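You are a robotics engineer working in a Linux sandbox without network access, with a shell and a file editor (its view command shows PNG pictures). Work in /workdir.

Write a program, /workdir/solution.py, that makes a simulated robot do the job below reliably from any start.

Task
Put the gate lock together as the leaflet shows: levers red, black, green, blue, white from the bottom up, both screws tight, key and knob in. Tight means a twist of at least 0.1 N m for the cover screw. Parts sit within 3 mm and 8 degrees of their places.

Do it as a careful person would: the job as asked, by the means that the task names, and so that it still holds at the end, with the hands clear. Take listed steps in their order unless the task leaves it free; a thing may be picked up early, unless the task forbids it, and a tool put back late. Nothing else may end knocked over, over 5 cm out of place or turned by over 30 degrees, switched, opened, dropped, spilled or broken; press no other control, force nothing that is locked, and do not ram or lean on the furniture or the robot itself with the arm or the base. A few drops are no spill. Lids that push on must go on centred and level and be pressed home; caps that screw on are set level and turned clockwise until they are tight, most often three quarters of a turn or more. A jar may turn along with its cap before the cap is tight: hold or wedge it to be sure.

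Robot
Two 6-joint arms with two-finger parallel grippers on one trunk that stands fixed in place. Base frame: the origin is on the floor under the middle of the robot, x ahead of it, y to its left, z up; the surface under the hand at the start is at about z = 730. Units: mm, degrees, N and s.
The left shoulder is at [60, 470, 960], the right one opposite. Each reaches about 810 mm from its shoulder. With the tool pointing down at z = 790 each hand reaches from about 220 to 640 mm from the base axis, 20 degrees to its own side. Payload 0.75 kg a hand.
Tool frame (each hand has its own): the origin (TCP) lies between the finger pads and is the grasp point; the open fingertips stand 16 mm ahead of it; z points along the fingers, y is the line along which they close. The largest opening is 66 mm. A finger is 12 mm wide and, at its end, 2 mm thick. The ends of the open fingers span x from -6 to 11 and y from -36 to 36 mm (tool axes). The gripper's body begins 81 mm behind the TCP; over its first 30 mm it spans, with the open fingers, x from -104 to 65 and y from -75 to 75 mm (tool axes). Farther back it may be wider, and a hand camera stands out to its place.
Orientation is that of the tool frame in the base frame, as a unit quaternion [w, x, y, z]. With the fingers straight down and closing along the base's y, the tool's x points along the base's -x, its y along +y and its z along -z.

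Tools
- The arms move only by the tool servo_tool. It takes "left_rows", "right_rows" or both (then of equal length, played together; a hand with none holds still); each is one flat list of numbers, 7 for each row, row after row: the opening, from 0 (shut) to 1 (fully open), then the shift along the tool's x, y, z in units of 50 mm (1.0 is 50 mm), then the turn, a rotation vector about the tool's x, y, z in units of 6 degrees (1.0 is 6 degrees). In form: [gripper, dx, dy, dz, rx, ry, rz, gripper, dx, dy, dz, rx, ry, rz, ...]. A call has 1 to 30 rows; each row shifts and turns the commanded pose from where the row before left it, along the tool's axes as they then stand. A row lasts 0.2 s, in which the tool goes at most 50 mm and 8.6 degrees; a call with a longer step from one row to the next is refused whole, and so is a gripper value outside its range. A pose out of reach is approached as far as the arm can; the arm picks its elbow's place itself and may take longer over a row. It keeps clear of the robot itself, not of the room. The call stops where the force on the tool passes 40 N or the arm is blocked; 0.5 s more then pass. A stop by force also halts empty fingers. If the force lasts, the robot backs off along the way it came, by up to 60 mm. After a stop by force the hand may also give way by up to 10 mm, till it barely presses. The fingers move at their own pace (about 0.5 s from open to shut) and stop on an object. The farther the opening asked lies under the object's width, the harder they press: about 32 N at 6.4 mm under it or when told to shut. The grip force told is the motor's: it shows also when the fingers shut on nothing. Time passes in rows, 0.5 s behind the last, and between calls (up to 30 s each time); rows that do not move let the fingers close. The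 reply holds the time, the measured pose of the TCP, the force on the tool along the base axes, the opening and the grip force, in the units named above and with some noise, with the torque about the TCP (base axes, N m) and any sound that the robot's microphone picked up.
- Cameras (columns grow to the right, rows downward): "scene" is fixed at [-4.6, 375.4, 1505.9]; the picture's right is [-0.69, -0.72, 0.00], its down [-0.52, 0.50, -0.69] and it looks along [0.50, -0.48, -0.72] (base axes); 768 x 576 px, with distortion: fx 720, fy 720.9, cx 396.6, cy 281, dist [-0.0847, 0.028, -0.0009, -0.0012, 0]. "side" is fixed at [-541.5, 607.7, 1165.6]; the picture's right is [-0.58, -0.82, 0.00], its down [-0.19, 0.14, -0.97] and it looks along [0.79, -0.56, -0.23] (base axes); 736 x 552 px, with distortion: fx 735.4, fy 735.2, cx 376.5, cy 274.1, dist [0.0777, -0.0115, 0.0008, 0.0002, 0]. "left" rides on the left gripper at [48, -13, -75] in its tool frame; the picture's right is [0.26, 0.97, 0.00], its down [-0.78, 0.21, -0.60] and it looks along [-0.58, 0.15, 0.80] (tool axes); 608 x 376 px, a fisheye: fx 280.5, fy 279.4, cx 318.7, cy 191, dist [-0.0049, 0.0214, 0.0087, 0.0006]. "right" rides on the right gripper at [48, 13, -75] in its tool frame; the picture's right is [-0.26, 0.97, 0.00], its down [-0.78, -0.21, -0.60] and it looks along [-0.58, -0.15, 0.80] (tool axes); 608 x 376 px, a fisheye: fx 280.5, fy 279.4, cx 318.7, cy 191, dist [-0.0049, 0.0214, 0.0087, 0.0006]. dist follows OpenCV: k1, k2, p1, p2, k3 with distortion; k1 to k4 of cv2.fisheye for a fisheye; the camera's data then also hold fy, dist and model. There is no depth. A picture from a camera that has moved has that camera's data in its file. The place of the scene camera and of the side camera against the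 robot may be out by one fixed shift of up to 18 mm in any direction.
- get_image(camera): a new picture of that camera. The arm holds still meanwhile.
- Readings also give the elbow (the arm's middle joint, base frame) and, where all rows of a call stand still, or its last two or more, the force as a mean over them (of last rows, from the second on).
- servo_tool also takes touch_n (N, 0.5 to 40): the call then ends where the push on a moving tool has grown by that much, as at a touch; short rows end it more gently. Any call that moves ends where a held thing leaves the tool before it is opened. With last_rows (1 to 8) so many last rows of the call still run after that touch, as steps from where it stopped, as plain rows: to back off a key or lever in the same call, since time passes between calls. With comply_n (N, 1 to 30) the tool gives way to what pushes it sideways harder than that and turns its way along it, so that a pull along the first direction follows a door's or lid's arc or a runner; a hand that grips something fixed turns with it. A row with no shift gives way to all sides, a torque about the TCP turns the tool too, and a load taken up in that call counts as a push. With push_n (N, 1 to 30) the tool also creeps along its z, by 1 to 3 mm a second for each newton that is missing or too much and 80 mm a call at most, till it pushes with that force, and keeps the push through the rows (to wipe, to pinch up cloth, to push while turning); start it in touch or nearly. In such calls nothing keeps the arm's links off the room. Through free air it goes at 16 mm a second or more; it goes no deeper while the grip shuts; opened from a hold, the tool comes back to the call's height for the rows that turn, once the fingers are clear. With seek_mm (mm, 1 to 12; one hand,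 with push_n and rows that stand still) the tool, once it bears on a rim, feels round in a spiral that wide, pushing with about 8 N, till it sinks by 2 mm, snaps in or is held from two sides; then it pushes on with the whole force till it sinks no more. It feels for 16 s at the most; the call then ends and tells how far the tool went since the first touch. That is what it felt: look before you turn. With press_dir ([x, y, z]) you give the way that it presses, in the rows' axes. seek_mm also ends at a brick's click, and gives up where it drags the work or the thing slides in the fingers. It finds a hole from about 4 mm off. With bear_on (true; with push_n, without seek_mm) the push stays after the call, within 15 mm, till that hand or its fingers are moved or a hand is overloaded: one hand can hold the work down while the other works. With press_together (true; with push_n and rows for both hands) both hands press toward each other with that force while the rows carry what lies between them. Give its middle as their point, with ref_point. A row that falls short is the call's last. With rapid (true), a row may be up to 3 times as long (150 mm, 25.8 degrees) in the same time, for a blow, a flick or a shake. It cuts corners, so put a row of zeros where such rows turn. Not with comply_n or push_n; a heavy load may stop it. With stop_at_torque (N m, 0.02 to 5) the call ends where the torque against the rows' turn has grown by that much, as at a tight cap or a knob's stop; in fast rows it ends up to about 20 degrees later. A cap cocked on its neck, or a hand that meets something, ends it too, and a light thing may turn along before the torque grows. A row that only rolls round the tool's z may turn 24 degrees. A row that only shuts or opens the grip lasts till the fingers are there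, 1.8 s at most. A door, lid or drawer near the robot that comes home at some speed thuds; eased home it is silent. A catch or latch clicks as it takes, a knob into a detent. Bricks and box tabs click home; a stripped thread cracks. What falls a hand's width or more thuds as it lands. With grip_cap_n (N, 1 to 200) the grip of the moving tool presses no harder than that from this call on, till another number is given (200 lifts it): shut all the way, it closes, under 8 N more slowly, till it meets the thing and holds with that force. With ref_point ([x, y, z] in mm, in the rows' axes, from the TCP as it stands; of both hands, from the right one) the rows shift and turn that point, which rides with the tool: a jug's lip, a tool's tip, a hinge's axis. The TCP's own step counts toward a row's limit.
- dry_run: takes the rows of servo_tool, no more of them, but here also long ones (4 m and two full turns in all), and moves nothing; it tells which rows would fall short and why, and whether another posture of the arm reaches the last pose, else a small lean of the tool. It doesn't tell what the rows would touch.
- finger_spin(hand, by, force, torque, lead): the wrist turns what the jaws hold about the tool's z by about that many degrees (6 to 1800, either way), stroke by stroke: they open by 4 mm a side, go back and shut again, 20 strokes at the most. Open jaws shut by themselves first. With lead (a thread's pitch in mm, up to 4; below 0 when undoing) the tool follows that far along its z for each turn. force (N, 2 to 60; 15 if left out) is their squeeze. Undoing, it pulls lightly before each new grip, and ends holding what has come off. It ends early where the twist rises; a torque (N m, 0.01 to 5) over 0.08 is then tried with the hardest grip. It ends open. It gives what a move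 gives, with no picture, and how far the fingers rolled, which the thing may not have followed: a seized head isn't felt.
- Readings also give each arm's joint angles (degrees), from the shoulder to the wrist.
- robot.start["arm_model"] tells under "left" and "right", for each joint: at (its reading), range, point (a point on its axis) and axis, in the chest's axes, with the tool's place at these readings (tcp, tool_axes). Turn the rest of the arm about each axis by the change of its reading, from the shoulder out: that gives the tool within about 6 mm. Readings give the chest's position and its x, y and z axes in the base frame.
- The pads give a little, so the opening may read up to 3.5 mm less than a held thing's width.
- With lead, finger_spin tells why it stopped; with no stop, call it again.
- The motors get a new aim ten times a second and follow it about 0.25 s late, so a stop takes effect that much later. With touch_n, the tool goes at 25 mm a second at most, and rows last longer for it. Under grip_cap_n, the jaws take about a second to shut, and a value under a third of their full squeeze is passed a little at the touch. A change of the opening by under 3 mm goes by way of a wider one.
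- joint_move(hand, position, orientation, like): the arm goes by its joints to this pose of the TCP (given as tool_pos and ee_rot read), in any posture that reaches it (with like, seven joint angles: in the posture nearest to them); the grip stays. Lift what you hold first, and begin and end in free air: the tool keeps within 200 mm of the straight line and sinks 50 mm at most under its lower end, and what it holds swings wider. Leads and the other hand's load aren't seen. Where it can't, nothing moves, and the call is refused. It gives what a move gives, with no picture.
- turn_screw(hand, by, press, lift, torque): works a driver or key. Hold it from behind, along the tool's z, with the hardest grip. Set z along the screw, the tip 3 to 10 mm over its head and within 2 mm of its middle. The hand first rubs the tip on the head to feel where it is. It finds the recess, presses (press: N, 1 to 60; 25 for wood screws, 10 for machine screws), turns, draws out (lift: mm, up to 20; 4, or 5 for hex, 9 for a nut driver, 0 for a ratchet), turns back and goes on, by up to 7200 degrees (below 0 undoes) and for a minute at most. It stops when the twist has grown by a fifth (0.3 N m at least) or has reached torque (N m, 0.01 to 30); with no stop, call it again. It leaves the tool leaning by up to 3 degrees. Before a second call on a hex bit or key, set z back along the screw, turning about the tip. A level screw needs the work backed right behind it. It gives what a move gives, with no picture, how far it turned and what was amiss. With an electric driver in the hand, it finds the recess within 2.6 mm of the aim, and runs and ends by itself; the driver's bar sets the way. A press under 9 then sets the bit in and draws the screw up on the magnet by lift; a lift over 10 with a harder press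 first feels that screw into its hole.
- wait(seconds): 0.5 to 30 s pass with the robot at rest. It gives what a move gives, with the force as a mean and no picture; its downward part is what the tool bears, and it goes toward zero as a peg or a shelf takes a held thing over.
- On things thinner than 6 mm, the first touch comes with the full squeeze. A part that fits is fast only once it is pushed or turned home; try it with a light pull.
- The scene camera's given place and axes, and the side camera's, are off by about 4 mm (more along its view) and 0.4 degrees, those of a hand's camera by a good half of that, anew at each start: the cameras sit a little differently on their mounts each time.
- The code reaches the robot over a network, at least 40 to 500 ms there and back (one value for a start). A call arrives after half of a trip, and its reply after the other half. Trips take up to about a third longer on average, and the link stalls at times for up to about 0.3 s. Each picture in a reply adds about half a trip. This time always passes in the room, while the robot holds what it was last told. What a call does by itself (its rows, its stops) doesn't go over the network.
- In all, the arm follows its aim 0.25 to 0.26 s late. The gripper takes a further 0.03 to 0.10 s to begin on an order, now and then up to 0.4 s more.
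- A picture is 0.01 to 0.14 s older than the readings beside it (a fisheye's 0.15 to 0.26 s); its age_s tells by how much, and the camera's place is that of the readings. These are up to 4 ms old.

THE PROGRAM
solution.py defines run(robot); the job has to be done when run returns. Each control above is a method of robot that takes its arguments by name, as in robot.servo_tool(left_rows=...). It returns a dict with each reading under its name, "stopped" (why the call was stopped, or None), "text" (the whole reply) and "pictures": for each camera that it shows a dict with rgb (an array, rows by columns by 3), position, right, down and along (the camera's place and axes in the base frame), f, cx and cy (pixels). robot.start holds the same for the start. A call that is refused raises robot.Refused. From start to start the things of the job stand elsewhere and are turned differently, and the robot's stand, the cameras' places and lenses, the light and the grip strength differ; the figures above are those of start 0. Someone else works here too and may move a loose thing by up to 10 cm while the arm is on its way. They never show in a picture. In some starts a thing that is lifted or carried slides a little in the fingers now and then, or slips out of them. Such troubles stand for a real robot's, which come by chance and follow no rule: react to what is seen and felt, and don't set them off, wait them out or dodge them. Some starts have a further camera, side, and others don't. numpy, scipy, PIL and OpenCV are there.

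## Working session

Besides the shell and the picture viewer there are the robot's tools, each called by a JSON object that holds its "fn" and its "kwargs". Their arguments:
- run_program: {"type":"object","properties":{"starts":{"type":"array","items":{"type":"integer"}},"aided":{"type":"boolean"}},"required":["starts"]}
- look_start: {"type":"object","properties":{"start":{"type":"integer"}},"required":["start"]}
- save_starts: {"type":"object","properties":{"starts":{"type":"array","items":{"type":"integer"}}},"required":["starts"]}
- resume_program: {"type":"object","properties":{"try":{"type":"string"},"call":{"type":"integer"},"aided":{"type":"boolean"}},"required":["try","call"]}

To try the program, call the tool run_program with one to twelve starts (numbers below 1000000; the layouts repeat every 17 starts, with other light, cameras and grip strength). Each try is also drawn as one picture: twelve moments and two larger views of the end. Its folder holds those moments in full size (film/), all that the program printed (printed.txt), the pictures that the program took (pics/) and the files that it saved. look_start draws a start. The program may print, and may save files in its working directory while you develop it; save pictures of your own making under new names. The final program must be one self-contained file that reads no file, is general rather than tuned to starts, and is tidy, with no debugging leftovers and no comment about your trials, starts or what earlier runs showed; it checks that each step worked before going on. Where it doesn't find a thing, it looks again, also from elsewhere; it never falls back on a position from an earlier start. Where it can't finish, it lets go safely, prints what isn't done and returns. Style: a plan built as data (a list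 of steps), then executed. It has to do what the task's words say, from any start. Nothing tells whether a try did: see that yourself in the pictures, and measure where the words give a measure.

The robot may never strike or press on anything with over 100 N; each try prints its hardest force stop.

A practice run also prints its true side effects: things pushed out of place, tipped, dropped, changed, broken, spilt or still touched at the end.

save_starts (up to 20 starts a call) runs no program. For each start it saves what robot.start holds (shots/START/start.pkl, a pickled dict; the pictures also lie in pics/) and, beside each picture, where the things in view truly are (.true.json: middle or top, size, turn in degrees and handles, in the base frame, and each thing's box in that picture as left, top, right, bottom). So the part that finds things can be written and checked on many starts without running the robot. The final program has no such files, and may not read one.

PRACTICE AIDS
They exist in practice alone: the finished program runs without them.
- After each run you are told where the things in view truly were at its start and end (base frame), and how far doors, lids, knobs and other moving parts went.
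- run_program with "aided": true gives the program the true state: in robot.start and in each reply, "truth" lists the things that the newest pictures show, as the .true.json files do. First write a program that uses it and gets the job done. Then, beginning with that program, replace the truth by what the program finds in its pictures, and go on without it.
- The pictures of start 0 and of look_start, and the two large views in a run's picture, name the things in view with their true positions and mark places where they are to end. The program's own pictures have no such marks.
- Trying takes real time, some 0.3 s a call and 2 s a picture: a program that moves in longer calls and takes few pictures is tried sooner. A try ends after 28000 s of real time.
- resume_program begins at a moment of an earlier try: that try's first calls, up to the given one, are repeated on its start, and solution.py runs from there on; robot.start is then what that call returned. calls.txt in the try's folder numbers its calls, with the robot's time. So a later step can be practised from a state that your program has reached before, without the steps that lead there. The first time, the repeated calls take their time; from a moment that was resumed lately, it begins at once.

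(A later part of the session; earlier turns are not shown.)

```bash
cd /workdir; wc -l src/*; cat src/10_geometry.py src/20_shapes.py src/25_models.py
```

```text
   159 src/10_geometry.py
   138 src/20_shapes.py
   109 src/25_models.py
   211 src/30_vision.py
   254 src/50_arm.py
    72 src/55_calibration.py
   134 src/60_parts.py
   175 src/65_finding.py
   193 src/70_scene.py
   232 src/75_routes.py
   318 src/80_skills.py
   380 src/90_plan.py
  2375 total
"""Put the gate lock together with two arms, guided by the hand cameras.

Every thing is a small solid model that is found by its colours and then fitted to the edges in a
picture. The same fits calibrate the arms. Poses are 4x4 matrices, in mm and degrees.
"""
import functools
import itertools
import math
import time
from dataclasses import dataclass, field, replace

import cv2
import numpy as np
from scipy.spatial.transform import Rotation

TABLE = 730.0


# ---------------------------------------------------------------- geometry

def frame(rotation=None, position=(0, 0, 0)):
    pose = np.eye(4)
    pose[:3, 3] = position
    if rotation is not None:
        pose[:3, :3] = rotation
    return pose


def shift(x=0, y=0, z=0):
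    return frame(None, (x, y, z))


def turn(axis, degrees):
    i, j = {"x": (1, 2), "y": (2, 0), "z": (0, 1)}[axis]
    c, s = math.cos(math.radians(degrees)), math.sin(math.radians(degrees))
    pose = np.eye(4)
    pose[i, i], pose[i, j], pose[j, i], pose[j, j] = c, -s, s, c
    return pose


def inv(pose):
    return frame(pose[:3, :3].T, -pose[:3, :3].T @ pose[:3, 3])


def apply(pose, points):
    return np.asarray(points, float) @ pose[:3, :3].T + pose[:3, 3]


def twist(x):
    """The pose for a shift and a rotation vector."""
    return frame(cv2.Rodrigues(np.radians(x[3:]))[0], x[:3])


def untwist(pose):
    return np.r_[pose[:3, 3], np.degrees(Rotation.from_matrix(pose[:3, :3]).as_rotvec())]


def adjoint(pose):
    """Carries small twists from the pose's own axes into those that it is given in."""
    rotation = pose[:3, :3]
    matrix = np.zeros((6, 6))
    matrix[:3, :3] = matrix[3:, 3:] = rotation
    matrix[:3, 3:] = np.radians(np.cross(pose[:3, 3], rotation.T).T)
    return matrix


def unit(vectors):
    return vectors / (np.linalg.norm(vectors, axis=-1, keepdims=True) + 1e-12)


def angle(a, b):
    return math.degrees(math.acos(np.clip(a @ b, -1, 1)))


def heading(pose):
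    return math.degrees(math.atan2(pose[1, 0], pose[0, 0]))


def level(pose, height):
    return shift(*pose[:2, 3], height) @ turn("z", heading(pose))


def upright(tool):
    """The same pose of a hand, pointing straight down."""
    return level(tool @ inv(DOWN), tool[2, 3]) @ DOWN


def raised(pose, by):
    return shift(z=by) @ pose


def swung(pose, point, degrees):
    """Turned about the upright axis through a point."""
    return shift(*point) @ turn("z", degrees) @ shift(*-point) @ pose


def rescale(value, low, high):
    """0 at low, 1 at high, clipped."""
    return np.clip((value - low) / (high - low), 0, 1)


UP = np.array([0.0, 0.0, 1.0])
DOWN = turn("y", 180)


# ---------------------------------------------------------------- kinematics

SHOULDERS = {"left": (60, 470, 960), "right": (60, -470, 960)}
UPPER_ARM, FOREARM, HAND, ELBOW_OFFSET = 305.9, 300.0, 199.8, 11.3
JOINT_LOW = np.array([-170, -100, 24, -115, 10, -170])
JOINT_HIGH = np.array([170, 70, 140, 115, 121, 170])
JOINT_AXES = (2, 1, 1, 2, 1, 2)
JOINT_SIGNS = {"left": (-1, 1, 1, -1, 1, -1), "right": (1, 1, 1, 1, 1, 1)}


def joint_frames(hand, q):
    """The frames of the six joints, then that of the tool."""
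    links = (turn("z", q[0]), turn("y", q[1] + ELBOW_OFFSET),
             shift(z=UPPER_ARM) @ turn("y", q[2] - ELBOW_OFFSET), turn("z", q[3]),
             shift(z=FOREARM) @ turn("y", q[4]), turn("z", q[5]), shift(z=HAND))
    return list(itertools.accumulate(links, np.matmul, initial=shift(*SHOULDERS[hand])))[1:]


def forward(hand, q):
    return joint_frames(hand, q)[-1]


def wrist_reach(hand, pose):
    """The wrist's place as seen from the shoulder."""
    return pose[:3, 3] - HAND * pose[:3, 2] - SHOULDERS[hand]


def bearing(hand, point):
    x, y, _ = point - SHOULDERS[hand]
    return math.degrees(math.atan2(y, x))


def reach(hand, point):
    return np.linalg.norm((point - SHOULDERS[hand])[:2])


def inverse(hand, pose):
    """Joint angles, elbow up; the arm is stretched toward a pose that lies too far."""
    wrist = wrist_reach(hand, pose)
    d = np.clip(np.linalg.norm(wrist), 50, UPPER_ARM + FOREARM - 1.7)
    base = math.degrees(math.atan2(wrist[1], wrist[0]))
    lean = angle(unit(wrist), UP)
    upper = lean - math.degrees(math.acos((UPPER_ARM**2 + d * d - FOREARM**2) / (2 * UPPER_ARM * d)))
    lower = lean + math.degrees(math.acos((FOREARM**2 + d * d - UPPER_ARM**2) / (2 * FOREARM * d)))
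    m = (turn("z", base) @ turn("y", lower))[:3, :3].T @ pose[:3, :3]
    return np.array([base, upper - ELBOW_OFFSET, lower - upper + ELBOW_OFFSET,
                     math.degrees(math.atan2(m[1, 2], m[0, 2])), angle(m[:, 2], UP),
                     math.degrees(math.atan2(m[2, 1], -m[2, 0]))])


def joint_margin(hand, pose):
    """How many degrees the nearest joint limit is off; below zero where the pose is out of reach."""
    q = inverse(hand, pose)
    return min(np.min(q - JOINT_LOW), np.min(JOINT_HIGH - q))


# ---------------------------------------------------------------- solid models

def circle(x, y, radius, sides):
    a = np.arange(sides) * 2 * np.pi / sides
    radius *= 1 + (np.pi / sides) ** 2 / 3
    return np.c_[x + radius * np.cos(a), y + radius * np.sin(a)]


def prism(outline, z0, z1):
    return np.array([np.c_[outline, np.full(len(outline), z)] for z in (z0, z1)], float)


def box(x0, x1, y0, y1, z0, z1):
    return prism([(x0, y0), (x1, y0), (x1, y1), (x0, y1)], z0, z1)


def lathe(profile, x=0, y=0, sides=16):
    return np.array([np.c_[circle(x, y, r, sides), np.full(sides, z)] for r, z in profile])


def rod(x, y, radius, z0, z1, sides=16):
    return lathe([(radius, z0), (radius, z1)], x, y, sides)


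def area_normal(ring):
    return np.cross(ring - ring[0], np.roll(ring, -1, 0) - ring[0]).sum(0)


MARKS = ("line", "red", "black", "green", "blue", "white")


class Shape:
    """Pieces, each a stack of rings and a kind: a material, "hole", "pit" or one of the flat MARKS."""

    def __init__(self, pieces, step=2.0):
        self.pieces, self.step = pieces, step
        lines, faces = [], []
        for rings, kind in pieces:
            if area_normal(rings[0]) @ (rings[-1] - rings[0]).mean(0) < 0:
                rings = rings[:, ::-1]
            lines += [(*line, rings.shape[1] == 4) for line in self._lines(rings, kind)]
            faces += self._faces(rings, kind)
        self.triangles, self.normals, self.signs = map(np.array, zip(*faces))
        start, end, first, second, marked, square = map(np.array, zip(*lines))
        lengths = np.linalg.norm(end - start, axis=1)
        counts = np.maximum(1, np.round(lengths / step)).astype(int)
        line = np.repeat(np.arange(len(counts)), counts)
        along = np.concatenate([(np.arange(n) + 0.5) / n for n in counts])
        self.points = start[line] + (end - start)[line] * along[:, None]
        self.tangents = unit(end - start)[line]
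        self.lengths = (lengths / counts)[line]
        self.sides, self.square = (first[line], second[line]), square[line]
        self.sharp = (((first * second).sum(1) < 0.8) | marked)[line]
        solids = [rings for rings, kind in pieces if kind not in ("hole", "pit", *MARKS)]
        self.corners = np.concatenate([rings.reshape(-1, 3) for rings in solids])
        self.middle = (self.corners.min(0) + self.corners.max(0)) / 2
        self.radius = np.linalg.norm(self.corners - self.middle, axis=1).max()
        self.blocks = np.array([self._block(rings) for rings in solids])

    def square_parts(self):
        """The same shape, with only the edges of its square pieces counting."""
        shape = Shape(self.pieces, self.step)
        shape.lengths = shape.lengths * shape.square
        return shape

    @staticmethod
    def _normals(rings, kind):
        """Outward normals of the bottom cap, the side faces and the top cap."""
        following = np.roll(rings, -1, 1)
        sides = unit(np.cross(following[1:] - rings[:-1], rings[1:] - following[:-1]))
        top, bottom = unit(area_normal(rings[-1])), -unit(area_normal(rings[0]))
        return top if kind == "pit" else bottom, -sides if kind in ("hole", "pit") else sides, top

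    def _lines(self, rings, kind):
        bottom, sides, top = self._normals(rings, kind)
        levels, n = rings.shape[:2]
        if kind in MARKS:
            return [(rings[-1, j - 1], rings[-1, j], top, top, True) for j in range(n)]
        normals = np.concatenate([np.tile(bottom, (1, n, 1)), sides, np.tile(top, (1, n, 1))])
        return ([(rings[i, j], rings[i, (j + 1) % n], normals[i, j], normals[i + 1, j], False)
                 for i in range(levels) for j in range(n)]
                + [(rings[i, j], rings[i + 1, j], sides[i, j - 1], sides[i, j], False)
                   for i in range(levels - 1) for j in range(n)])

    def _faces(self, rings, kind):
        """Triangles with a sign: the caps of holes and pits cancel the faces that they lie in."""
        if kind in MARKS:
            return []
        bottom, sides, top = self._normals(rings, kind)
        levels, n = rings.shape[:2]
        faces = []
        for i, j in itertools.product(range(levels - 1), range(n)):
            a, b, c, d = rings[i, j], rings[i, (j + 1) % n], rings[i + 1, (j + 1) % n], rings[i + 1, j]
            faces += [((a, b, c), sides[i, j], 1), ((a, c, d), sides[i, j], 1)]
        for ring, normal, cut in ((rings[0], bottom, kind == "hole"), (rings[-1], top, kind in ("hole", "pit"))):
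            areas = np.cross(ring[1:-1] - ring[0], ring[2:] - ring[0]) @ top
            faces += [((ring[0], ring[j], ring[j + 1]), normal, np.sign(area) * (-1 if cut else 1))
                      for j, area in enumerate(areas, 1) if abs(area) > 1e-6]
        return faces

    @staticmethod
    def _block(rings):
        """The room that a piece takes as seen from above: middle, half size, radius of its corners, and top."""
        low, high = rings.min((0, 1)), rings.max((0, 1))
        half = (high - low)[:2] / 2
        round_piece = abs(half[0] - half[1]) < 0.01 and rings.shape[1] > 8
        return np.r_[low[:2] + half, half, half[0] * round_piece, high[2]]

    def hits(self, eye, points):
        """Which faces, of those that are turned to the eye, lie between it and each point."""
        facing = np.flatnonzero(((eye - self.triangles[:, 0]) * self.normals).sum(1) > 0)
        corners = self.triangles[facing] - eye
        planes = np.cross(corners, np.roll(corners, -1, 1))
        volume = (planes[:, 0] * corners[:, 2]).sum(1)
        planes = (planes * np.sign(volume)[:, None, None]).astype(np.float32)
        rays = (points - eye - 0.7 * unit(points - eye) + (3e-4, 6e-4, 1e-4)).astype(np.float32)
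        a, b, c = (rays @ planes[:, k].T for k in range(3))
        return facing, (a > 0) & (b > 0) & (c > 0) & (a + b + c > np.abs(volume).astype(np.float32))

    def hides(self, eye, points):
        facing, crossed = self.hits(eye, points)
        return crossed @ self.signs[facing].astype(np.float32) > 0.5

    def seen_edges(self, eye):
        view = unit(eye - self.points)
        a, b = ((view * normals).sum(1) for normals in self.sides)
        index = np.flatnonzero(np.where(self.sharp, (a > 0.03) | (b > 0.03), a * b < 0))
        return index[~self.hides(eye, self.points[index] + 0.15 * (self.sides[0] + self.sides[1])[index])]

    def distance(self, points):
        """Rough distance of each point from the solid and the room under it, below zero inside."""
        rounding, dz = self.blocks[:, 4], points[:, 2:] - self.blocks[:, 5]
        dx, dy = (np.abs(points[:, [k]] - self.blocks[:, k]) - self.blocks[:, k + 2] + rounding for k in (0, 1))
        flat = np.hypot(np.maximum(dx, 0), np.maximum(dy, 0)) + np.minimum(np.maximum(dx, dy), 0) - rounding
        return (np.hypot(np.maximum(flat, 0), np.maximum(dz, 0)) + np.minimum(np.maximum(flat, dz), 0)).min(1)


# The origin of each model lies in its bottom face. The case's x points to the end with the gaps.

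CASE = Shape([
    (box(-85, 85, -60, -56, 0, 29), "dark"), (box(-85, 85, 56, 60, 0, 29), "dark"),
    (box(-85, -81, -56, 56, 0, 29), "dark"), (box(-81, 85, -56, 56, 0, 4), "dark"),
    (box(81, 85, -56, -16, 4, 29), "dark"), (box(81, 85, 12, 35, 4, 29), "dark"),
    (box(81, 85, 54.6, 56, 4, 29), "dark"),
    (rod(-68, 43, 7.6, 4, 29), "dark"), (rod(-68, 43, 2.6, 12, 29, 12), "pit"),
    (rod(66, -43, 7.6, 4, 29), "dark"), (rod(66, -43, 2.6, 12, 29, 12), "pit"),
    (lathe([(3.9, 4), (3.9, 35), (2.7, 37)], -40, -2), "dark"), (rod(2, -36, 1.9, 4, 27, 12), "dark"),
    (lathe([(3, 4), (3, 34.5), (1.8, 36.5)], 66, 23, 12), "dark"),
    (rod(-18, 32, 13.6, 4, 8.2, 24), "dark"), (rod(-18, 32, 10.4, 4, 8.2, 24), "pit"),
    (box(-48, -44.7, 24.4, 55.5, 4, 14), "dark"), (box(10.5, 30, 41.7, 44.8, 4, 14), "dark")], 2.5)

BOLT = Shape([
    (box(22.2, 77.4, -12.5, 12.5, 0, 24.1), "steel"), (box(-78, 22.2, -11.6, 11.6, 0, 3.3), "steel"),
    (box(-74.4, -47.4, -5, 5, 0, 3.3), "hole"), (box(-20.6, -15.6, -2.8, 2.8, 3.3, 23.5), "steel")])

LATCH = Shape([
    (prism([(30.4, 0), (72, 0), (72, 4), (57.6, 23.9), (30.4, 23.9)], -8.75, 8.75)[..., [0, 2, 1]], "steel"),
    (box(-72.2, 30.4, 2, 9.2, 0, 11.2), "steel"), (box(-72.2, -64.3, -21.4, 2, 0, 17), "steel")])

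RING = Shape([(rod(0, 0, 9.2, 0, 8.6, 20), "brass"), (rod(0, 0, 2.75, 0, 8.6, 12), "hole")], 1.0)

FOLLOWER = Shape([
    (rod(0, 0, 10.2, 0, 24.2, 24), "brass"), (box(-4.3, 4.3, -4.3, 4.3, 0, 24.2), "hole"),
    (box(-16.05, -8.4, -10.95, 10.95, 5.75, 16.45), "brass")], 1.2)

KEYHOLE = np.r_[np.roll(circle(2, -36.3, 6.1, 12), 2, 0)[:-1], [(-1.1, -54.5), (5.1, -54.5)]]
COVER = Shape([
    (box(-85, 85, -60, 60, 0, 2.6), "dark"), (lathe([(16, 2.6), (16, 9.3), (13.1, 12.7)], -18, 32, 24), "brass"),
    (rod(-18, 32, 6.05, 0, 12.7), "hole"), (prism(KEYHOLE, 0, 2.6), "hole"),
    (rod(-68, 43, 3.4, 0, 2.6, 12), "hole"), (rod(66, -43, 3.4, 0, 2.6, 12), "hole"),
    (rod(-40, -2, 4.55, 0, 2.6, 12), "hole"), (rod(66, 23, 3.7, 0, 2.6, 12), "hole")])

SCREW = Shape([
    (lathe([(1.9, 0), (2.75, 1), (2.75, 20)], sides=12), "steel"),
    (lathe([(5.4, 20), (5.4, 22), (5.05, 23), (4.3, 23.7), (3, 24)]), "steel")], 0.8)
SCREW_HEAD = np.array([0, 0, 24.0])
DOME = Shape([(lathe([(4.8, -2.3), (4.1, -0.8), (2.6, 0)]), "steel")], 0.8)      # what shines of a screw's head

KEY = Shape([
    (rod(0, 68, 17.85, -2.9, 2.9, 24)[..., [2, 0, 1]], "steel"),
    (rod(0, 68, 13.2, -2.9, 2.9, 24)[..., [2, 0, 1]], "hole"),
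    (rod(0, 0, 4.7, 0, 52.3), "steel"), (box(-1.75, 1.75, -16.2, -4.1, 0.8, 15), "steel")], 1.5)

KNOB = Shape([
    (box(-3.7, 3.7, -3.7, 3.7, -0.6, 31), "steel"), (rod(0, 0, 10.8, 31, 37, 20), "brass"), (rod(0, 0, 8, 37, 44), "brass"),
    (lathe([(11, 44), (17, 47), (20.9, 51), (23, 57), (22.2, 62), (19, 68), (10, 71.5), (2, 72.5)], sides=24), "brass")],
    1.5)

DRIVER = Shape([(lathe(profile, sides=sides)[..., [2, 0, 1]], kind) for profile, sides, kind in (
    ([(5.5, -102.5), (11.8, -99.5), (15.7, -94), (16, -86)], 20, "plastic"),
    ([(16, -86), (15.9, -55), (15.1, -40), (12.5, -25.4)], 20, "dark"),
    ([(12.5, -25.4), (12.2, -12), (12.9, -6), (10, -2), (6, 0)], 20, "plastic"),
    ([(2.6, 0), (2.6, 97), (1.3, 103)], 12, "shank"))], 2.5)
# The outline of the shank's end, to be turned toward the camera; its origin is the tip.
SHANK = Shape([(prism([(-55, -2.6), (-6, -2.6), (0, -1.3), (0, 1.3), (-6, 2.6), (-55, 2.6)], -0.02, 0), "shank")], 1.5)
SHANK.lengths = SHANK.lengths * (SHANK.points[:, 0] > -54) * (SHANK.points[:, 2] == 0)
DRIVER_TIP = np.array([103.0, 0, 0])
DRIVER_REST = shift(z=12) @ turn("y", 4.6)

TRUNK = Shape([(box(-100, 183, -650, 650, 600, 836), "dark")], 200)
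KEY_BLOCK = Shape([(box(-100, 100, -27, 27, 0, 30), "wood")], 3)
KEY_IN_BLOCK = shift(-50, 0, 6)


def lever(colour, belly, gate):
    """The origin lies in the pivot hole; the belly and the gate in the window differ by colour."""
    low, high = gate - 3.6, gate + 3.6
    body = [(-11, -15), (22.3, -15), (34.1, -15 - belly), (50.1, -15 - belly), (61.5, -15), (66, -15), (66, 15),
            (-11, 15)]
    window = [(30.1, -11.6), (38, -11.6), (38, low), (48.1, low), (48.1, -11.6), (56, -11.6), (56, 5.7),
              (48.1, 5.7), (48.1, high), (38, high), (38, 5.7), (30.1, 5.7)]
    top = 3.6
    return Shape([(prism(body, 0, top), "brass"), (rod(0, 0, 4.6, 0, top), "hole"), (prism(window, 0, top), "hole"),
                  (box(8.1, 25.9, -15, 15, top, top + 0.05), colour)], 1.5)


def finger_pieces(side, grow=0.0):
    """One finger, its tip on the tool's middle plane: a wedge, a knuckle and a base."""
    g = grow
    wedge = np.array([[(22.8 + g, 7.3 - g, -57), (23.3 + g, 32.8 + g, -57), (-21.6 - g, 32.8 + g, -57),
                       (-27.6 - g, 7.3 - g, -57)],
                      [(8.8 + g, -g, 16 + g), (8.8 + g, 1.5 + g, 16 + g), (-1.2 - g, 1.5 + g, 16 + g),
                       (-1.2 - g, -g, 16 + g)]])
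    knuckle = rod(18.8, -49.9, 8.8 + g, 7.3 - g, 25.7 + g, 20)[..., [0, 2, 1]]
    window = np.array([[(2.5, 1.75 + y, -1.6), (11, 6.1 + y, -45), (-13.3, 6.1 + y, -45)] for y in (0.01, -0.01)])
    pieces = [(wedge, "dark"), (knuckle, "dark"), (box(-22, 23, 7, 34, -90, -57), "dark"), (window, "line")]
    return [(rings * (1, side, 1), kind) for rings, kind in pieces]


FINGERS = {side: Shape(finger_pieces(side), 1.5) for side in (-1, 1)}
FINGER_SHADOWS = {side: Shape(finger_pieces(side, 1.0)[:3], 50) for side in (-1, 1)}


def finger_shadows(tool, width):
    return [(FINGER_SHADOWS[side], tool @ shift(y=side * width / 2)) for side in (-1, 1)]


def finger_pair(width):
    """The edges of both fingers that stand out well in the hand's own picture."""
    shape = Shape([(rings + (0, side * width / 2, 0), kind) for side in (-1, 1) for rings, kind in finger_pieces(side)],
                  1.5)
    x, z = shape.points[:, 0], shape.points[:, 2]
    shape.lengths = shape.lengths * ((z > -36) | ((z > -50) & (x < -15)) | ((z > -57) & (x > 24)))
    return shape
```

```bash
cd /workdir; cat src/80_skills.py
```

```text
# ---------------------------------------------------------------- skills

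PARKING = {"left": shift(330, 440, 930) @ DOWN, "right": shift(330, -500, 930) @ DOWN}
# Places (x, y), headings and leans from which the hands' cameras cover the table.
OVERVIEWS = {
    "left": [(400, 100, 0, 15), (450, 160, 30, 15), (550, 220, 30, 0), (350, 330, 0, 15)],
    "right": [(300, -20, 0, 15), (500, -200, 0, 15), (500, -260, 60, 15), (500, -440, 60, 15), (300, -560, 90, 15)]}


class Hands:
    """Looking, picking and placing, each checked."""

    def __init__(self, robot):
        self.robot = robot
        self.arms = {hand: Arm(robot, hand) for hand in SHOULDERS}
        self.scene = Scene(list(self.arms.values()))
        self.planner = Planner(self.scene)

    @staticmethod
    def check(stopped):
        if stopped:
            raise Setback(stopped)

    def other(self, arm):
        return next(other for other in self.scene.arms if other is not arm)

    def park(self, arm):
        if np.linalg.norm(arm.offset_to(PARKING[arm.hand])) > 60:
            self.check(arm.follow(self.planner.route(arm, PARKING[arm.hand])))

    def travel(self, arm, goal):
        self.park(self.other(arm))
        self.check(arm.follow(self.planner.route(arm, goal), rest=1))

    def approach(self, glide, goal, heights):
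        """Come down through free air in steps, each making up for what the one before left."""
        for height in heights:
            self.check(glide.arm.line(glide.above(goal, height)))

    def lower(self, arm, goal, patience=2):
        """Feel down to the goal in steps so short that a stop takes a few newtons. Returns the height that is left."""
        left, stalls = -arm.offset_to(goal)[2], 0
        while left > 1 and stalls < patience:
            height = max(left - 4.5 - stalls, -0.3 - 2 * stalls)
            self.check(arm.line(raised(goal, height), free=False))
            before, left = left, -arm.offset_to(goal)[2]
            stalls = stalls + 1 if before - left < 1.8 else 0
        return left

    def grope(self, arm, goal, left, radius):
        """Slide a part that is held up round a circle under a light push. Returns whether it sank."""
        ring = [shift(x, y, left - 3) @ goal for x, y in np.r_[[(0, 0)], circle(0, 0, radius, 8), [(radius, 0)]]]
        self.check(arm.line(*ring, raised(goal, left - 3), free=False))
        return left + arm.offset_to(goal)[2] > 1.5

    def feel_in(self, arm, goal):
        """Lower a part into its seat, feeling for the way wherever it is held up. Returns the height that is left."""
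        left, radii = self.lower(arm, goal, 1), [1.2, 2.0, 2.8]
        while left > 2 and radii:
            if self.grope(arm, goal, left, radii[0]):
                goal = shift(*-0.7 * arm.offset_to(goal)[:2]) @ goal
            else:
                radii.pop(0)
            left = self.lower(arm, goal, 1)
        return self.lower(arm, goal) if left <= 2 else left

    def lift(self, arm, height):
        goal = raised(arm.pose, height)
        self.check(arm.line(raised(arm.pose, 4), goal, pace=20, rest=1, free=arm.held is None))
        if arm.offset_to(goal)[2] > 6:
            self.check(arm.line(goal, pace=20, rest=1))

    # Looking

    def view(self, arm, pose):
        if arm.held is None:
            arm.opening = OPENING
        self.travel(arm, pose)
        return arm.look()

    def overview(self, arm):
        return [self.view(arm, shift(x, y, 960) @ turn("z", yaw) @ turn("y", lean) @ DOWN)
                for x, y, yaw, lean in OVERVIEWS[arm.hand]]

    def views_of(self, point):
        """Pictures of a place, taken one by one by the nearest free hand."""
        arm = min(self.scene.arms, key=lambda arm: (arm.held is not None, reach(arm.hand, point)))
        return (self.view(arm, pose) for pose in self.planner.viewpoints(arm, point))

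    def locate(self, name):
        """A thing, looked for if need be: around where it was, then all over the table, then again from elsewhere."""
        thing, pictures = self.scene.things[name], []
        if thing.pose is not None:
            return thing
        if thing.stand:
            thing.stand.lose()
            self.locate(thing.stand.name)
        if thing.last_seen is not None:
            pictures += self.views_of(thing.last_seen)
            if pictures and self.scene.find(thing, pictures, lambda pose: thing.distance(
                    pose, shift(*thing.last_seen - thing.shape.middle)) < 150):
                return thing
        pictures += [picture for arm in self.scene.arms if arm.held is None for picture in self.overview(arm)]
        if self.scene.find(thing, pictures):
            return thing
        for x, y in itertools.product((340, 600), (250, -50, -350)):
            pictures = pictures[-12:] + list(self.views_of(np.array([x, y, TABLE])))
            if self.scene.find(thing, pictures):
                return thing
        thing.misses.clear()
        raise Setback(f"the {name} is nowhere to be seen")

    def expect(self, thing, picture, *slack):
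        if not self.scene.see(thing, picture, *slack):
            thing.lose()
            raise Setback(f"the {thing.name} isn't where it was")

    def look_at_held(self, arm):
        picture = arm.look()
        if not self.scene.see_held(arm.held, picture):
            raise Setback(f"the {arm.held.name} doesn't show between the fingers")
        return picture

    # Picking and placing

    def reach_for(self, thing, move):
        """Bring the open fingers around a part."""
        arm, grasp = move.arm, move.grasp
        thing.put(move.start, thing.holder)
        arm.opening = min(grasp.width + (RELEASE if thing.holder else 10), OPENING)
        glide = Glide(arm, thing.pose @ grasp.pose)
        self.travel(arm, glide.above(thing.pose @ grasp.pose, HOVER))
        picture = arm.look()
        thing.misses.append(thing.pose)
        self.expect(thing, picture, np.hypot((3, 3, 0.7, 0.4, 0.4, 3), np.divide(thing.wobble, 2)))
        thing.misses.pop()
        goal = thing.pose @ grasp.pose
        if thing.nearly_round:
            self.scene.see_turn(thing, picture)
            move.grasp = Grasp(inv(thing.pose) @ goal, grasp.width)
        self.approach(glide, goal, [20])
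        if thing.shape.radius < 20:
            before = thing.pose
            self.expect(thing, arm.look(), (1.5, 1.5, 0.7, 0.3, 0.3, 1))
            goal = shift(*(thing.pose - before)[:3, 3]) @ goal
        self.approach(glide, goal, (12, 5))
        if self.lower(arm, goal) > 3:
            self.lift(arm, HOVER)
            raise Setback(f"something holds the fingers off the {thing.name}")

    def take_hold(self, thing, move):
        self.reach_for(thing, move)
        arm, grasp = move.arm, move.grasp
        arm.grip(0)
        if not grips(arm, grasp.width):
            arm.grip(grasp.width + RELEASE)
            self.lift(arm, HOVER)
            thing.lose()
            raise Setback(f"the fingers missed the {thing.name}")
        thing.holder, thing.local = arm, squared_up(inv(arm.pose) @ thing.pose, grasp)
        thing.landmark = None
        arm.hold(thing, grasp.width)

    def drag(self, arm, step):
        """Slide what the hand holds over the table."""
        goal = shift(*step) @ arm.pose
        self.check(arm.line(goal, pace=5, rest=1, free=False))

    def pick(self, thing, move):
        """A part that is too heavy to lift so far out is first drawn nearer."""
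        arm = move.arm
        self.take_hold(thing, move)
        if arm.load(arm.pose, arm.lag.payload) > LIFTING_LIMIT:
            self.drag(arm, self.planner.slide(thing, lambda step: 500 * max(
                LIFTING_LIMIT - 0.03, arm.load(shift(*step) @ arm.pose, arm.lag.payload)), 100))
        self.lift(arm, 45)
        picture = self.look_at_held(arm)
        if thing.nearly_round:
            self.scene.see_turn(thing, picture, 45)

    def let_go(self, arm, pose, holder=None):
        arm.grip(arm.held_width + (RELEASE if holder and holder.name == "case" else 2 * RELEASE))
        arm.held.put(pose, holder)
        arm.hold(None)
        self.lift(arm, HOVER)

    def put_down(self, thing, move):
        """Set a part on the table, to take it up anew."""
        arm = move.arm
        glide = Glide(arm, move.goal @ inv(thing.local), thing.local)
        self.travel(arm, glide.above(move.goal @ inv(thing.local), 25))
        self.look_at_held(arm)
        goal = move.goal @ inv(thing.local)
        self.approach(glide, goal, (13, 6))
        if self.lower(arm, goal) > 5:
            raise Setback(f"something lies where the {thing.name} was to be set down")
        self.let_go(arm, level(thing.pose, TABLE))
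        thing.home = thing.pose

    def fetch(self, name, goal):
        """Get a part into a hand that can bring it to the goal, by way of the table if need be."""
        for _ in range(6):
            thing = self.locate(name)
            move = self.planner.next_move(thing, goal)
            if move is None:
                self.make_room(thing)
            elif thing.holder is not move.arm:
                self.pick(thing, move)
            elif move.final:
                return move
            else:
                self.put_down(thing, move)
        raise Setback(f"no grasp brings the {name} to its place")

    def make_room(self, thing):
        if self.planner.first_holds(thing):
            raise Setback(f"the hands can't get at the {thing.name}'s place")
        other = self.planner.blocker(thing)
        move = other and self.planner.move_aside(other, thing.pose)
        if not move:
            thing.lose()
            raise Setback(f"the hands can't get at the {thing.name}")
        self.pick(other, move)
        self.put_down(other, move)

    # The screwdriver

    def take_driver(self, driver):
        """Pick the screwdriver up near its butt."""
        holds = self.planner.holds(driver, driver.pose, itertools.product([self.planner.driver_arm()], driver.grasps))
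        move = self.planner.join(holds, holds)
        if move is None:
            raise Setback("the hands can't get at the screwdriver")
        self.take_hold(driver, move)
        arm, driver.home = move.arm, driver.pose
        self.driver_hold = arm.pose
        self.lift(arm, 45)

    def hand_over(self, thing, choices):
        """Give a held thing to the other hand, which takes it by one of the grasps."""
        giver, taker = thing.holder, self.other(thing.holder)
        pose, grasp = self.planner.meeting(thing, taker, choices)
        taker.opening = grasp.width + 20
        self.travel(giver, pose @ inv(thing.local))
        self.look_at_held(giver)
        self.check(taker.follow(self.planner.route(taker, thing.pose @ grasp.pose @ shift(z=-BACK_OFF)), rest=1))
        dbg('  meet', giver.q, taker.q, untwist(grasp.pose))
        own = thing.local
        for back in (35, 8, 0):
            if not self.scene.see_offered(thing, taker.look()):
                break
            self.check(taker.line(thing.pose @ grasp.pose @ shift(z=-back), pace=15, rest=1))
            dbg('  near', back, untwist(inv(thing.pose @ grasp.pose) @ taker.pose))
        else:
            taker.grip(0)
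        if grips(taker, grasp.width):
            thing.put(taker.pose @ squared_up(inv(taker.pose) @ thing.pose, grasp), taker)
            taker.hold(thing, grasp.width)
        else:
            thing.local = own
        free = giver if thing.holder is taker else taker
        free.grip(free.width + 20)
        free.hold(None)
        self.check(free.line(free.pose @ shift(z=-BACK_OFF), pace=20))
        if free is taker:
            raise Setback(f"the other hand didn't get the {thing.name}")

    def raise_driver(self):
        """Get the screwdriver into a hand, along the tool's z. The other hand holds it while the grip is changed."""
        driver, arm = self.locate("screwdriver"), self.planner.driver_arm()
        if driver.holder is None:
            self.take_driver(driver)
        for _ in range(5):
            self.look_at_held(driver.holder)
            ends = apply(driver.local, [DRIVER_TIP, (-66, 0, 0)])
            dbg('  tip', driver.holder.hand, ends)
            if driver.holder is arm and np.abs(ends[:, :2]).max() < 10:
                return driver
            self.hand_over(driver, DRIVER_BY_NECK if driver.holder is arm else DRIVER_FROM_BEHIND)
        raise Setback("the screwdriver won't stand straight in the hand")

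    def lay_driver(self, driver):
        """Set the screwdriver's tip where it lay and lower the handle, which turns in the fingers."""
        arm, tool = driver.holder, self.driver_hold
        spot, tip = apply(driver.home, DRIVER_TIP), apply(driver.local, DRIVER_TIP)
        lying = PADS + unit(apply(inv(tool), spot) - PADS) * np.linalg.norm(tip - PADS)
        path = [shift(*spot) @ pose for pose in self.planner.swing(tool, lying)[::-1]]
        self.travel(arm, raised(path[0], 25))
        self.check(arm.line(raised(path[0], 8)))
        height = self.lower(arm, raised(path[0], -8), 1) - 8
        self.check(arm.line(*(raised(pose, height - 3) for pose in path[:-1]), raised(path[-1], 5), pace=15, rest=1,
                            free=False))
        self.lower(arm, path[-1])
        self.let_go(arm, driver.home)
        self.expect(driver, arm.look(), (8, 8, 1, 0.3, 1, 4))

    def recover(self):
        """After a setback: note a part that has slipped out, and come clear of the work."""
        for arm in self.scene.arms:
            if arm.held is not None and arm.width < max(arm.held_width / 3, 1.5):
                arm.held.lose()
                arm.hold(None)
            if arm.held is None and arm.opening < arm.width - 2:
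                arm.grip(arm.width + RELEASE)
            if arm.pose[2, 3] < TABLE + 110:
                arm.line(raised(arm.pose, HOVER), pace=20, rest=1)


def grips(arm, width):
    return max(width - 4.5, 1.5) < arm.width < width + 2


def squared_up(local, grasp):
    """A part's pose in the hand once the closing fingers have centred it."""
    x, _, z, _, swing, _ = untwist(inv(FINGERTIP) @ local @ grasp.pose @ FINGERTIP)
    return FINGERTIP @ twist(np.array([x, 0, z, 0, swing, 0])) @ inv(grasp.pose @ FINGERTIP)
```

```bash
cd /workdir; cat src/90_plan.py
```

```text
# ---------------------------------------------------------------- the steps

@dataclass
class Survey:
    """Look over the table, calibrate the cameras and the arms, and find the things."""

    def __str__(self):
        return "find the parts"

    def run(self, hands):
        pictures = [arm.first_picture for arm in hands.scene.arms]
        for arm in hands.scene.arms:
            pictures += hands.overview(arm)
            own = [picture for picture in pictures if picture.arm is arm]
            seat_camera(arm, own)
            for picture in own:
                picture.update()
            arm.table_colour = table_colour(own)
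        hands.scene.find_all(pictures)


@dataclass
class Insert:
    """Set a part into its seat, given in the axes of the case or the cover."""
    part: str
    base: str
    seat: np.ndarray
    entry: float                # how far above the seat it first meets what guides it
    drop: float = 0.0           # how far above the seat it is let go
    loose: float = 2.2          # how far it may stop short of that
    square: float = 0.0         # how far above the seat it meets a square hole

    def __str__(self):
        return f"put the {self.part} in"

    def run(self, hands):
        base, thing = hands.locate(self.base), hands.scene.things[self.part]
        before = base.pose
        move = hands.fetch(self.part, raised(before @ self.seat, self.drop))
        arm, seat = move.arm, inv(before) @ raised(move.goal, -self.drop)

        def hand_at(height):
            """The hand's pose when the part is so far above its seat."""
            return base.pose @ raised(seat, height) @ inv(thing.local)

        glide = Glide(arm, hand_at(self.entry), thing.local)
        self.arrive(hands, glide, base, hand_at)
        for _ in range(4):
            self.line_up(hands, glide, base, functools.partial(hand_at, self.entry - 2))
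            if self.push_home(hands, arm, hand_at(self.drop)):
                break
            hands.lift(arm, arm.offset_to(hand_at(self.entry + 19))[2])
        else:
            raise Setback(f"the {self.part} won't go in")
        self.adjust(hands, glide, base, functools.partial(hand_at, self.drop))
        hands.let_go(arm, base.pose @ seat, base)
        self.confirm(hands, arm, base, thing, seat)
        base.fitted.append(thing)

    def aim(self, hands, arm, base):
        hands.expect(base, hands.look_at_held(arm))

    def arrive(self, hands, glide, base, hand_at):
        hands.travel(glide.arm, glide.above(hand_at(self.entry), 26))
        self.aim(hands, glide.arm, base)

    def line_up(self, hands, glide, base, goal):
        """Glide down to where the part just enters."""
        hands.approach(glide, goal(), [15])
        self.aim(hands, glide.arm, base)
        hands.approach(glide, goal(), (10, 5))
        if np.linalg.norm(glide.offset(goal())[:2]) > 1:
            hands.approach(glide, goal(), (15, 10, 5))
        hands.check(glide.arm.line(goal(), free=False))

    def push_home(self, hands, arm, goal):
        left = hands.feel_in(arm, goal)
        for degrees in (9, -9, 18, -18, 27, -27) if self.square else ():
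            if abs(left - self.square) > 3:
                break
            turned = swung(goal, (goal @ arm.held.local)[:3, 3], degrees)
            hands.check(arm.line(raised(arm.pose, 3), raised(turned, left + 3), free=False))
            left = hands.lower(arm, turned)
            if left < self.loose:
                hands.check(arm.line(raised(goal, left), free=False))
        return left < self.loose

    def adjust(self, hands, glide, base, goal):
        """Nothing is left to do where the seat guides the part."""

    def in_place(self, off):
        return np.linalg.norm(off[:3]) < 3 and np.linalg.norm(off[3:]) < 8

    def confirm(self, hands, arm, base, thing, seat):
        """Look at the part from where the hand is and, unless it is seen to sit right, from elsewhere."""
        seen = False
        for picture in itertools.chain([arm.look()], hands.views_of(thing.pose[:3, 3])):
            if hands.scene.see(base, picture) and hands.scene.see_seated(thing, picture, seat):
                seen, off = True, untwist(inv(seat) @ thing.local)
                off[5] *= len(thing.turns) == 1
                if self.in_place(off):
                    return
        if seen:
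            raise Setback(f"the {self.part} isn't in its place")


@dataclass
class Lay(Insert):
    """Set in a part that nothing guides along x. If it comes to lie off, it is slid along by its nose."""
    nose: tuple = ()
    exact: float = 0.0          # how far off it may be let go

    def run(self, hands):
        base, thing = hands.locate(self.base), hands.scene.things[self.part]
        off = untwist(inv(self.seat) @ thing.local) if thing.holder is base else None
        if off is None or not self.in_place(off * (0, 1, 1, 1, 1, 1)):
            return super().run(hands)
        choices = itertools.product(hands.scene.arms, grasps(self.nose, thing.grasps[0].width))
        holds = hands.planner.holds(thing, thing.pose, choices)
        move = hands.planner.join(holds, holds)
        if move is None:
            raise Setback(f"the hands can't get at the {self.part}")
        hands.take_hold(thing, move)
        hands.drag(move.arm, -off[0] * base.pose[:3, 0])
        hands.let_go(move.arm, base.pose @ self.seat, base)
        self.confirm(hands, move.arm, base, thing, self.seat)
        base.fitted.append(thing)

    def adjust(self, hands, glide, base, goal):
        for _ in range(5):
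            self.aim(hands, glide.arm, base)
            if abs(glide.offset(goal()) @ base.pose[:3, 0]) < self.exact:
                return
            for height in (11, 7, 3.5, 0):
                hands.check(glide.arm.line(glide.above(goal(), height), free=False))

    def in_place(self, off):
        return super().in_place(off) and abs(off[0]) < self.exact + 0.9


@dataclass
class Close(Insert):
    """Set the cover on. It hides the case, which is therefore measured from beside it."""

    def aim(self, hands, arm, base):
        hands.scene.see(base, hands.look_at_held(arm), (0.7, 0.7, 0.3, 0.15, 0.15, 0.2), 200)

    def arrive(self, hands, glide, base, hand_at):
        hands.travel(glide.arm, hands.planner.peek(glide.arm, hand_at(self.entry + 30), base))
        hands.expect(base, hands.look_at_held(glide.arm))
        hands.travel(glide.arm, glide.above(hand_at(self.entry), 24))

    def confirm(self, hands, arm, case, cover, seat):
        """From now on the cover is what is seen of the lock."""
        hands.expect(cover, arm.look(), (1, 1, 1, 1, 1, 1))
        cover.put(cover.pose)
        case.holder, case.local, case.landmark = cover, inv(seat), None
        cover.rests, cover.wobble, cover.home = (seat,), 0, cover.pose
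        cover.landmark = Landmark(level(cover.pose, TABLE + seat[2, 3]))


@dataclass
class DrawNear:
    """Slide the case a little toward a shoulder, so that a hand can stand upright over each screw."""
    holes: tuple
    limit: float = 100

    def __str__(self):
        return "draw the case nearer"

    def run(self, hands):
        case, cover, _ = map(hands.locate, ("case", "cover", "screwdriver"))
        carrier = min(SHOULDERS, key=lambda hand: reach(hand, cover.pose[:3, 3]))

        hand = hands.planner.driver_arm().hand

        def cost(step):
            holes = apply(case.pose, [(x, y, 0) for x, y in self.holes]) + step
            return (max(560, *(reach(hand, hole) for hole in holes))
                    + max(550, reach(carrier, apply(case.pose, (-18, 32, 0)) + step)))

        step = hands.planner.slide(case, cost, self.limit)
        if cost(np.zeros(3)) - cost(step) < 8:
            return
        pull = unit(step) @ case.pose[:3, :3]
        moves = [Move(arm, grasp, case.pose, None, cost - 0.5 * unit(grasp.pose[:2, 3]) @ pull[:2] * 60, True)
                 for (arm, grasp), (cost, _) in hands.planner.holds(case, case.pose).items()]
        if moves:
            move = min(moves, key=lambda move: move.cost)
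            hands.take_hold(case, move)
            hands.drag(move.arm, step)
            hands.let_go(move.arm, level(case.pose, TABLE))
            hands.expect(case, move.arm.look(), (4, 4, 0.6, 0.3, 0.3, 6))
            case.landmark = Landmark(level(case.pose, TABLE))


@dataclass
class RunDown:
    """Turn a screw down to its seat with the fingertips."""
    part: str
    hole: tuple
    THREAD, STROKE, OPEN = 2160, 315, 21

    def __str__(self):
        return f"run the {self.part} down"

    def run(self, hands):
        cover, screw = hands.locate("cover"), hands.scene.things[self.part]
        arm, axes = hands.planner.stance(hands.scene.arms, apply(cover.pose, (*self.hole, 0)), 20)

        def pinch():
            """The fingertips just above the cover, with the screw on the wrist's axis."""
            height = max(5.5 - screw.turned / 360, 2.4)
            return shift(*apply(cover.pose, (*self.hole, height))) @ axes @ turn("z", -self.STROKE / 2) @ shift(z=-16)

        arm.opening = self.OPEN
        hands.travel(arm, raised(pinch(), 25))
        for _ in range(10):
            hands.expect(cover, arm.look())
            hands.approach(Glide(arm, pinch()), pinch(), (14, 9, 4.5))
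            hands.lower(arm, pinch(), 1)
            arm.grip(0)
            if grips(arm, 11):
                before = arm.q[5]
                arm.roll(self.STROKE)
                screw.turned += arm.q[5] - before
            arm.grip(self.OPEN)
            hands.check(arm.line(raised(arm.pose, 18)))
            screw.local = shift(*self.hole, -10.4 - min(screw.turned, self.THREAD) / 360)
            if screw.turned > self.THREAD:
                break
            hands.check(arm.roll(arm.joints(pinch())[5] - arm.q[5]))
        hands.lift(arm, 25)
        if screw.turned < 0.6 * self.THREAD:
            raise Setback(f"the fingers miss the {self.part}")


@dataclass
class Tighten:
    """Tighten a screw with the screwdriver. The other hand's camera guides the tip into the recess."""
    part: str
    PRESS, TIGHT, LAST = 8, 0.3, 130      # the push, the twist, and how far the wrist rolls before the small steps

    def __str__(self):
        return f"tighten the {self.part}"

    def run(self, hands):
        cover, screw = hands.locate("cover"), hands.scene.things[self.part]
        for _ in range(4):
            arm = hands.raise_driver().holder
            self.aim(hands, arm, cover, screw)
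            tight = self.stroke(hands, arm)
            hands.lift(arm, 25)
            if tight:
                return
        raise Setback(f"the {self.part} doesn't come tight")

    def aim(self, hands, arm, cover, screw):
        """Bring the tip into the recess, with the wrist so rolled that the two cameras look at right angles."""
        driver, watcher, head = arm.held, hands.other(arm), apply(screw.pose, SCREW_HEAD)
        view, back = hands.planner.side_view(watcher, screw)
        sight, axes = unit((view[:3, 3] - head) * (1, 1, 0)), hands.planner.stance([arm], head, 170)[1]
        axes = next(rolled for rolled in (axes @ turn("z", roll) for roll in range(-160, 30, 10))
                    if abs(apply(rolled, unit(arm.mount[:3, 3] * (1, 1, 0))) @ sight) < 0.4)

        def over_head():
            return shift(*apply(screw.pose, SCREW_HEAD)) @ axes @ shift(*-apply(driver.local, DRIVER_TIP))

        glide = Glide(arm, over_head(), driver.local @ shift(*DRIVER_TIP))
        hands.travel(arm, glide.above(over_head(), 20))
        picture = hands.look_at_held(arm)
        hands.expect(cover, picture)
        watcher.opening = OPENING
        hands.check(watcher.follow(hands.planner.route(watcher, back)))
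        try:
            hands.check(watcher.line(view, rest=1))
            for _ in range(6):
                miss = hands.scene.see_tip(driver, screw, picture, watcher.look())
                dbg('  miss', miss, -glide.offset(over_head()))
                if miss is None:
                    break
                if np.linalg.norm(miss[:2]) < 1.2 and miss[2] < 9:
                    return hands.check(arm.line(raised(arm.pose, -miss[2] - 1.5), free=False))
                hands.approach(glide, shift(*-miss - glide.offset(over_head())) @ over_head(), (17, 12, 8, 4))
                picture = arm.look()
            raise Setback(f"the tip doesn't come over the {self.part}")
        finally:
            watcher.line(back)

    def stroke(self, hands, arm):
        """Press and roll the wrist. Where the twist rises, go on in small steps. Returns whether it stays high."""
        hands.check(arm.play([np.zeros(6)] * 4, push_n=self.PRESS))
        tight = False
        while not tight and arm.q[5] < self.LAST - 10:
            if not arm.roll(self.LAST - arm.q[5], 12, push_n=self.PRESS, stop_at_torque=0.15):
                break
            for _ in range(7):
                hands.check(arm.roll(5, 2.5, 2, push_n=self.PRESS))
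                dbg('  more', arm.q[5], arm.twist, arm.force)
                if tight := arm.twist > self.TIGHT:
                    break
        hands.check(arm.roll(-2))
        arm.guess_aim()
        return tight


@dataclass
class PutBack:
    """Lay the screwdriver where it was."""

    def __str__(self):
        return "put the screwdriver back"

    def run(self, hands):
        driver = hands.scene.things["screwdriver"]
        if driver.holder:
            hands.lay_driver(driver)


@dataclass
class Withdraw:
    """Put down what is still held, and take the hands away."""

    def __str__(self):
        return "take the hands clear"

    def run(self, hands):
        PutBack().run(hands)
        for arm in hands.scene.arms:
            move = arm.held and hands.planner.move_aside(arm.held)
            if move:
                hands.put_down(arm.held, move)
        for arm in hands.scene.arms:
            hands.park(arm)


# ---------------------------------------------------------------- the plan

SCREW_HOLES = {"first screw": (-68, 43), "second screw": (66, -43)}

PLAN = [
    Survey(),
    Lay("bolt", "case", shift(30.1, -2, 4), 33, nose=(69, 0, 14), exact=0.6),
    Insert("ring", "case", shift(2, -36, 4), 23, drop=5),
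    *(Insert(colour + " lever", "case", shift(-40, -2, 8 + 4 * k) @ turn("z", 1), 29 - 4 * k, drop=1.5)
      for k, colour in enumerate(LEVERS)),
    Lay("latch", "case", shift(28.8, 44.8, 4), 25, drop=9, nose=(65, 0, 5), exact=0.8),
    Insert("follower", "case", shift(-18, 32, 4), 4.5),
    DrawNear(tuple(SCREW_HOLES.values())),
    Close("cover", "case", shift(0, 0, 29.4), 8),
    *(Insert(name, "cover", shift(*hole, -10.4), 13, drop=2.5) for name, hole in SCREW_HOLES.items()),
    *(RunDown(name, hole) for name, hole in SCREW_HOLES.items()),
    *(Tighten(name) for name in SCREW_HOLES),
    PutBack(),
    Insert("key", "cover", shift(2, -36, -16), 19),
    Insert("knob", "cover", shift(-18, 32, -18), 31, loose=6, square=18),
]
ATTEMPTS = 5


def carry_out(step, hands):
    for _ in range(ATTEMPTS):
        try:
            step.run(hands)
            return True
        except (Setback, hands.robot.Refused) as setback:
            print(f"{step}: {setback}")
            hands.recover()
    return False


def run(robot):
    hands = Hands(robot)
    for number, step in enumerate(PLAN):
        if not carry_out(step, hands):
            print("Not done:", "; ".join(map(str, PLAN[number:])))
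            break
    carry_out(Withdraw(), hands)
```

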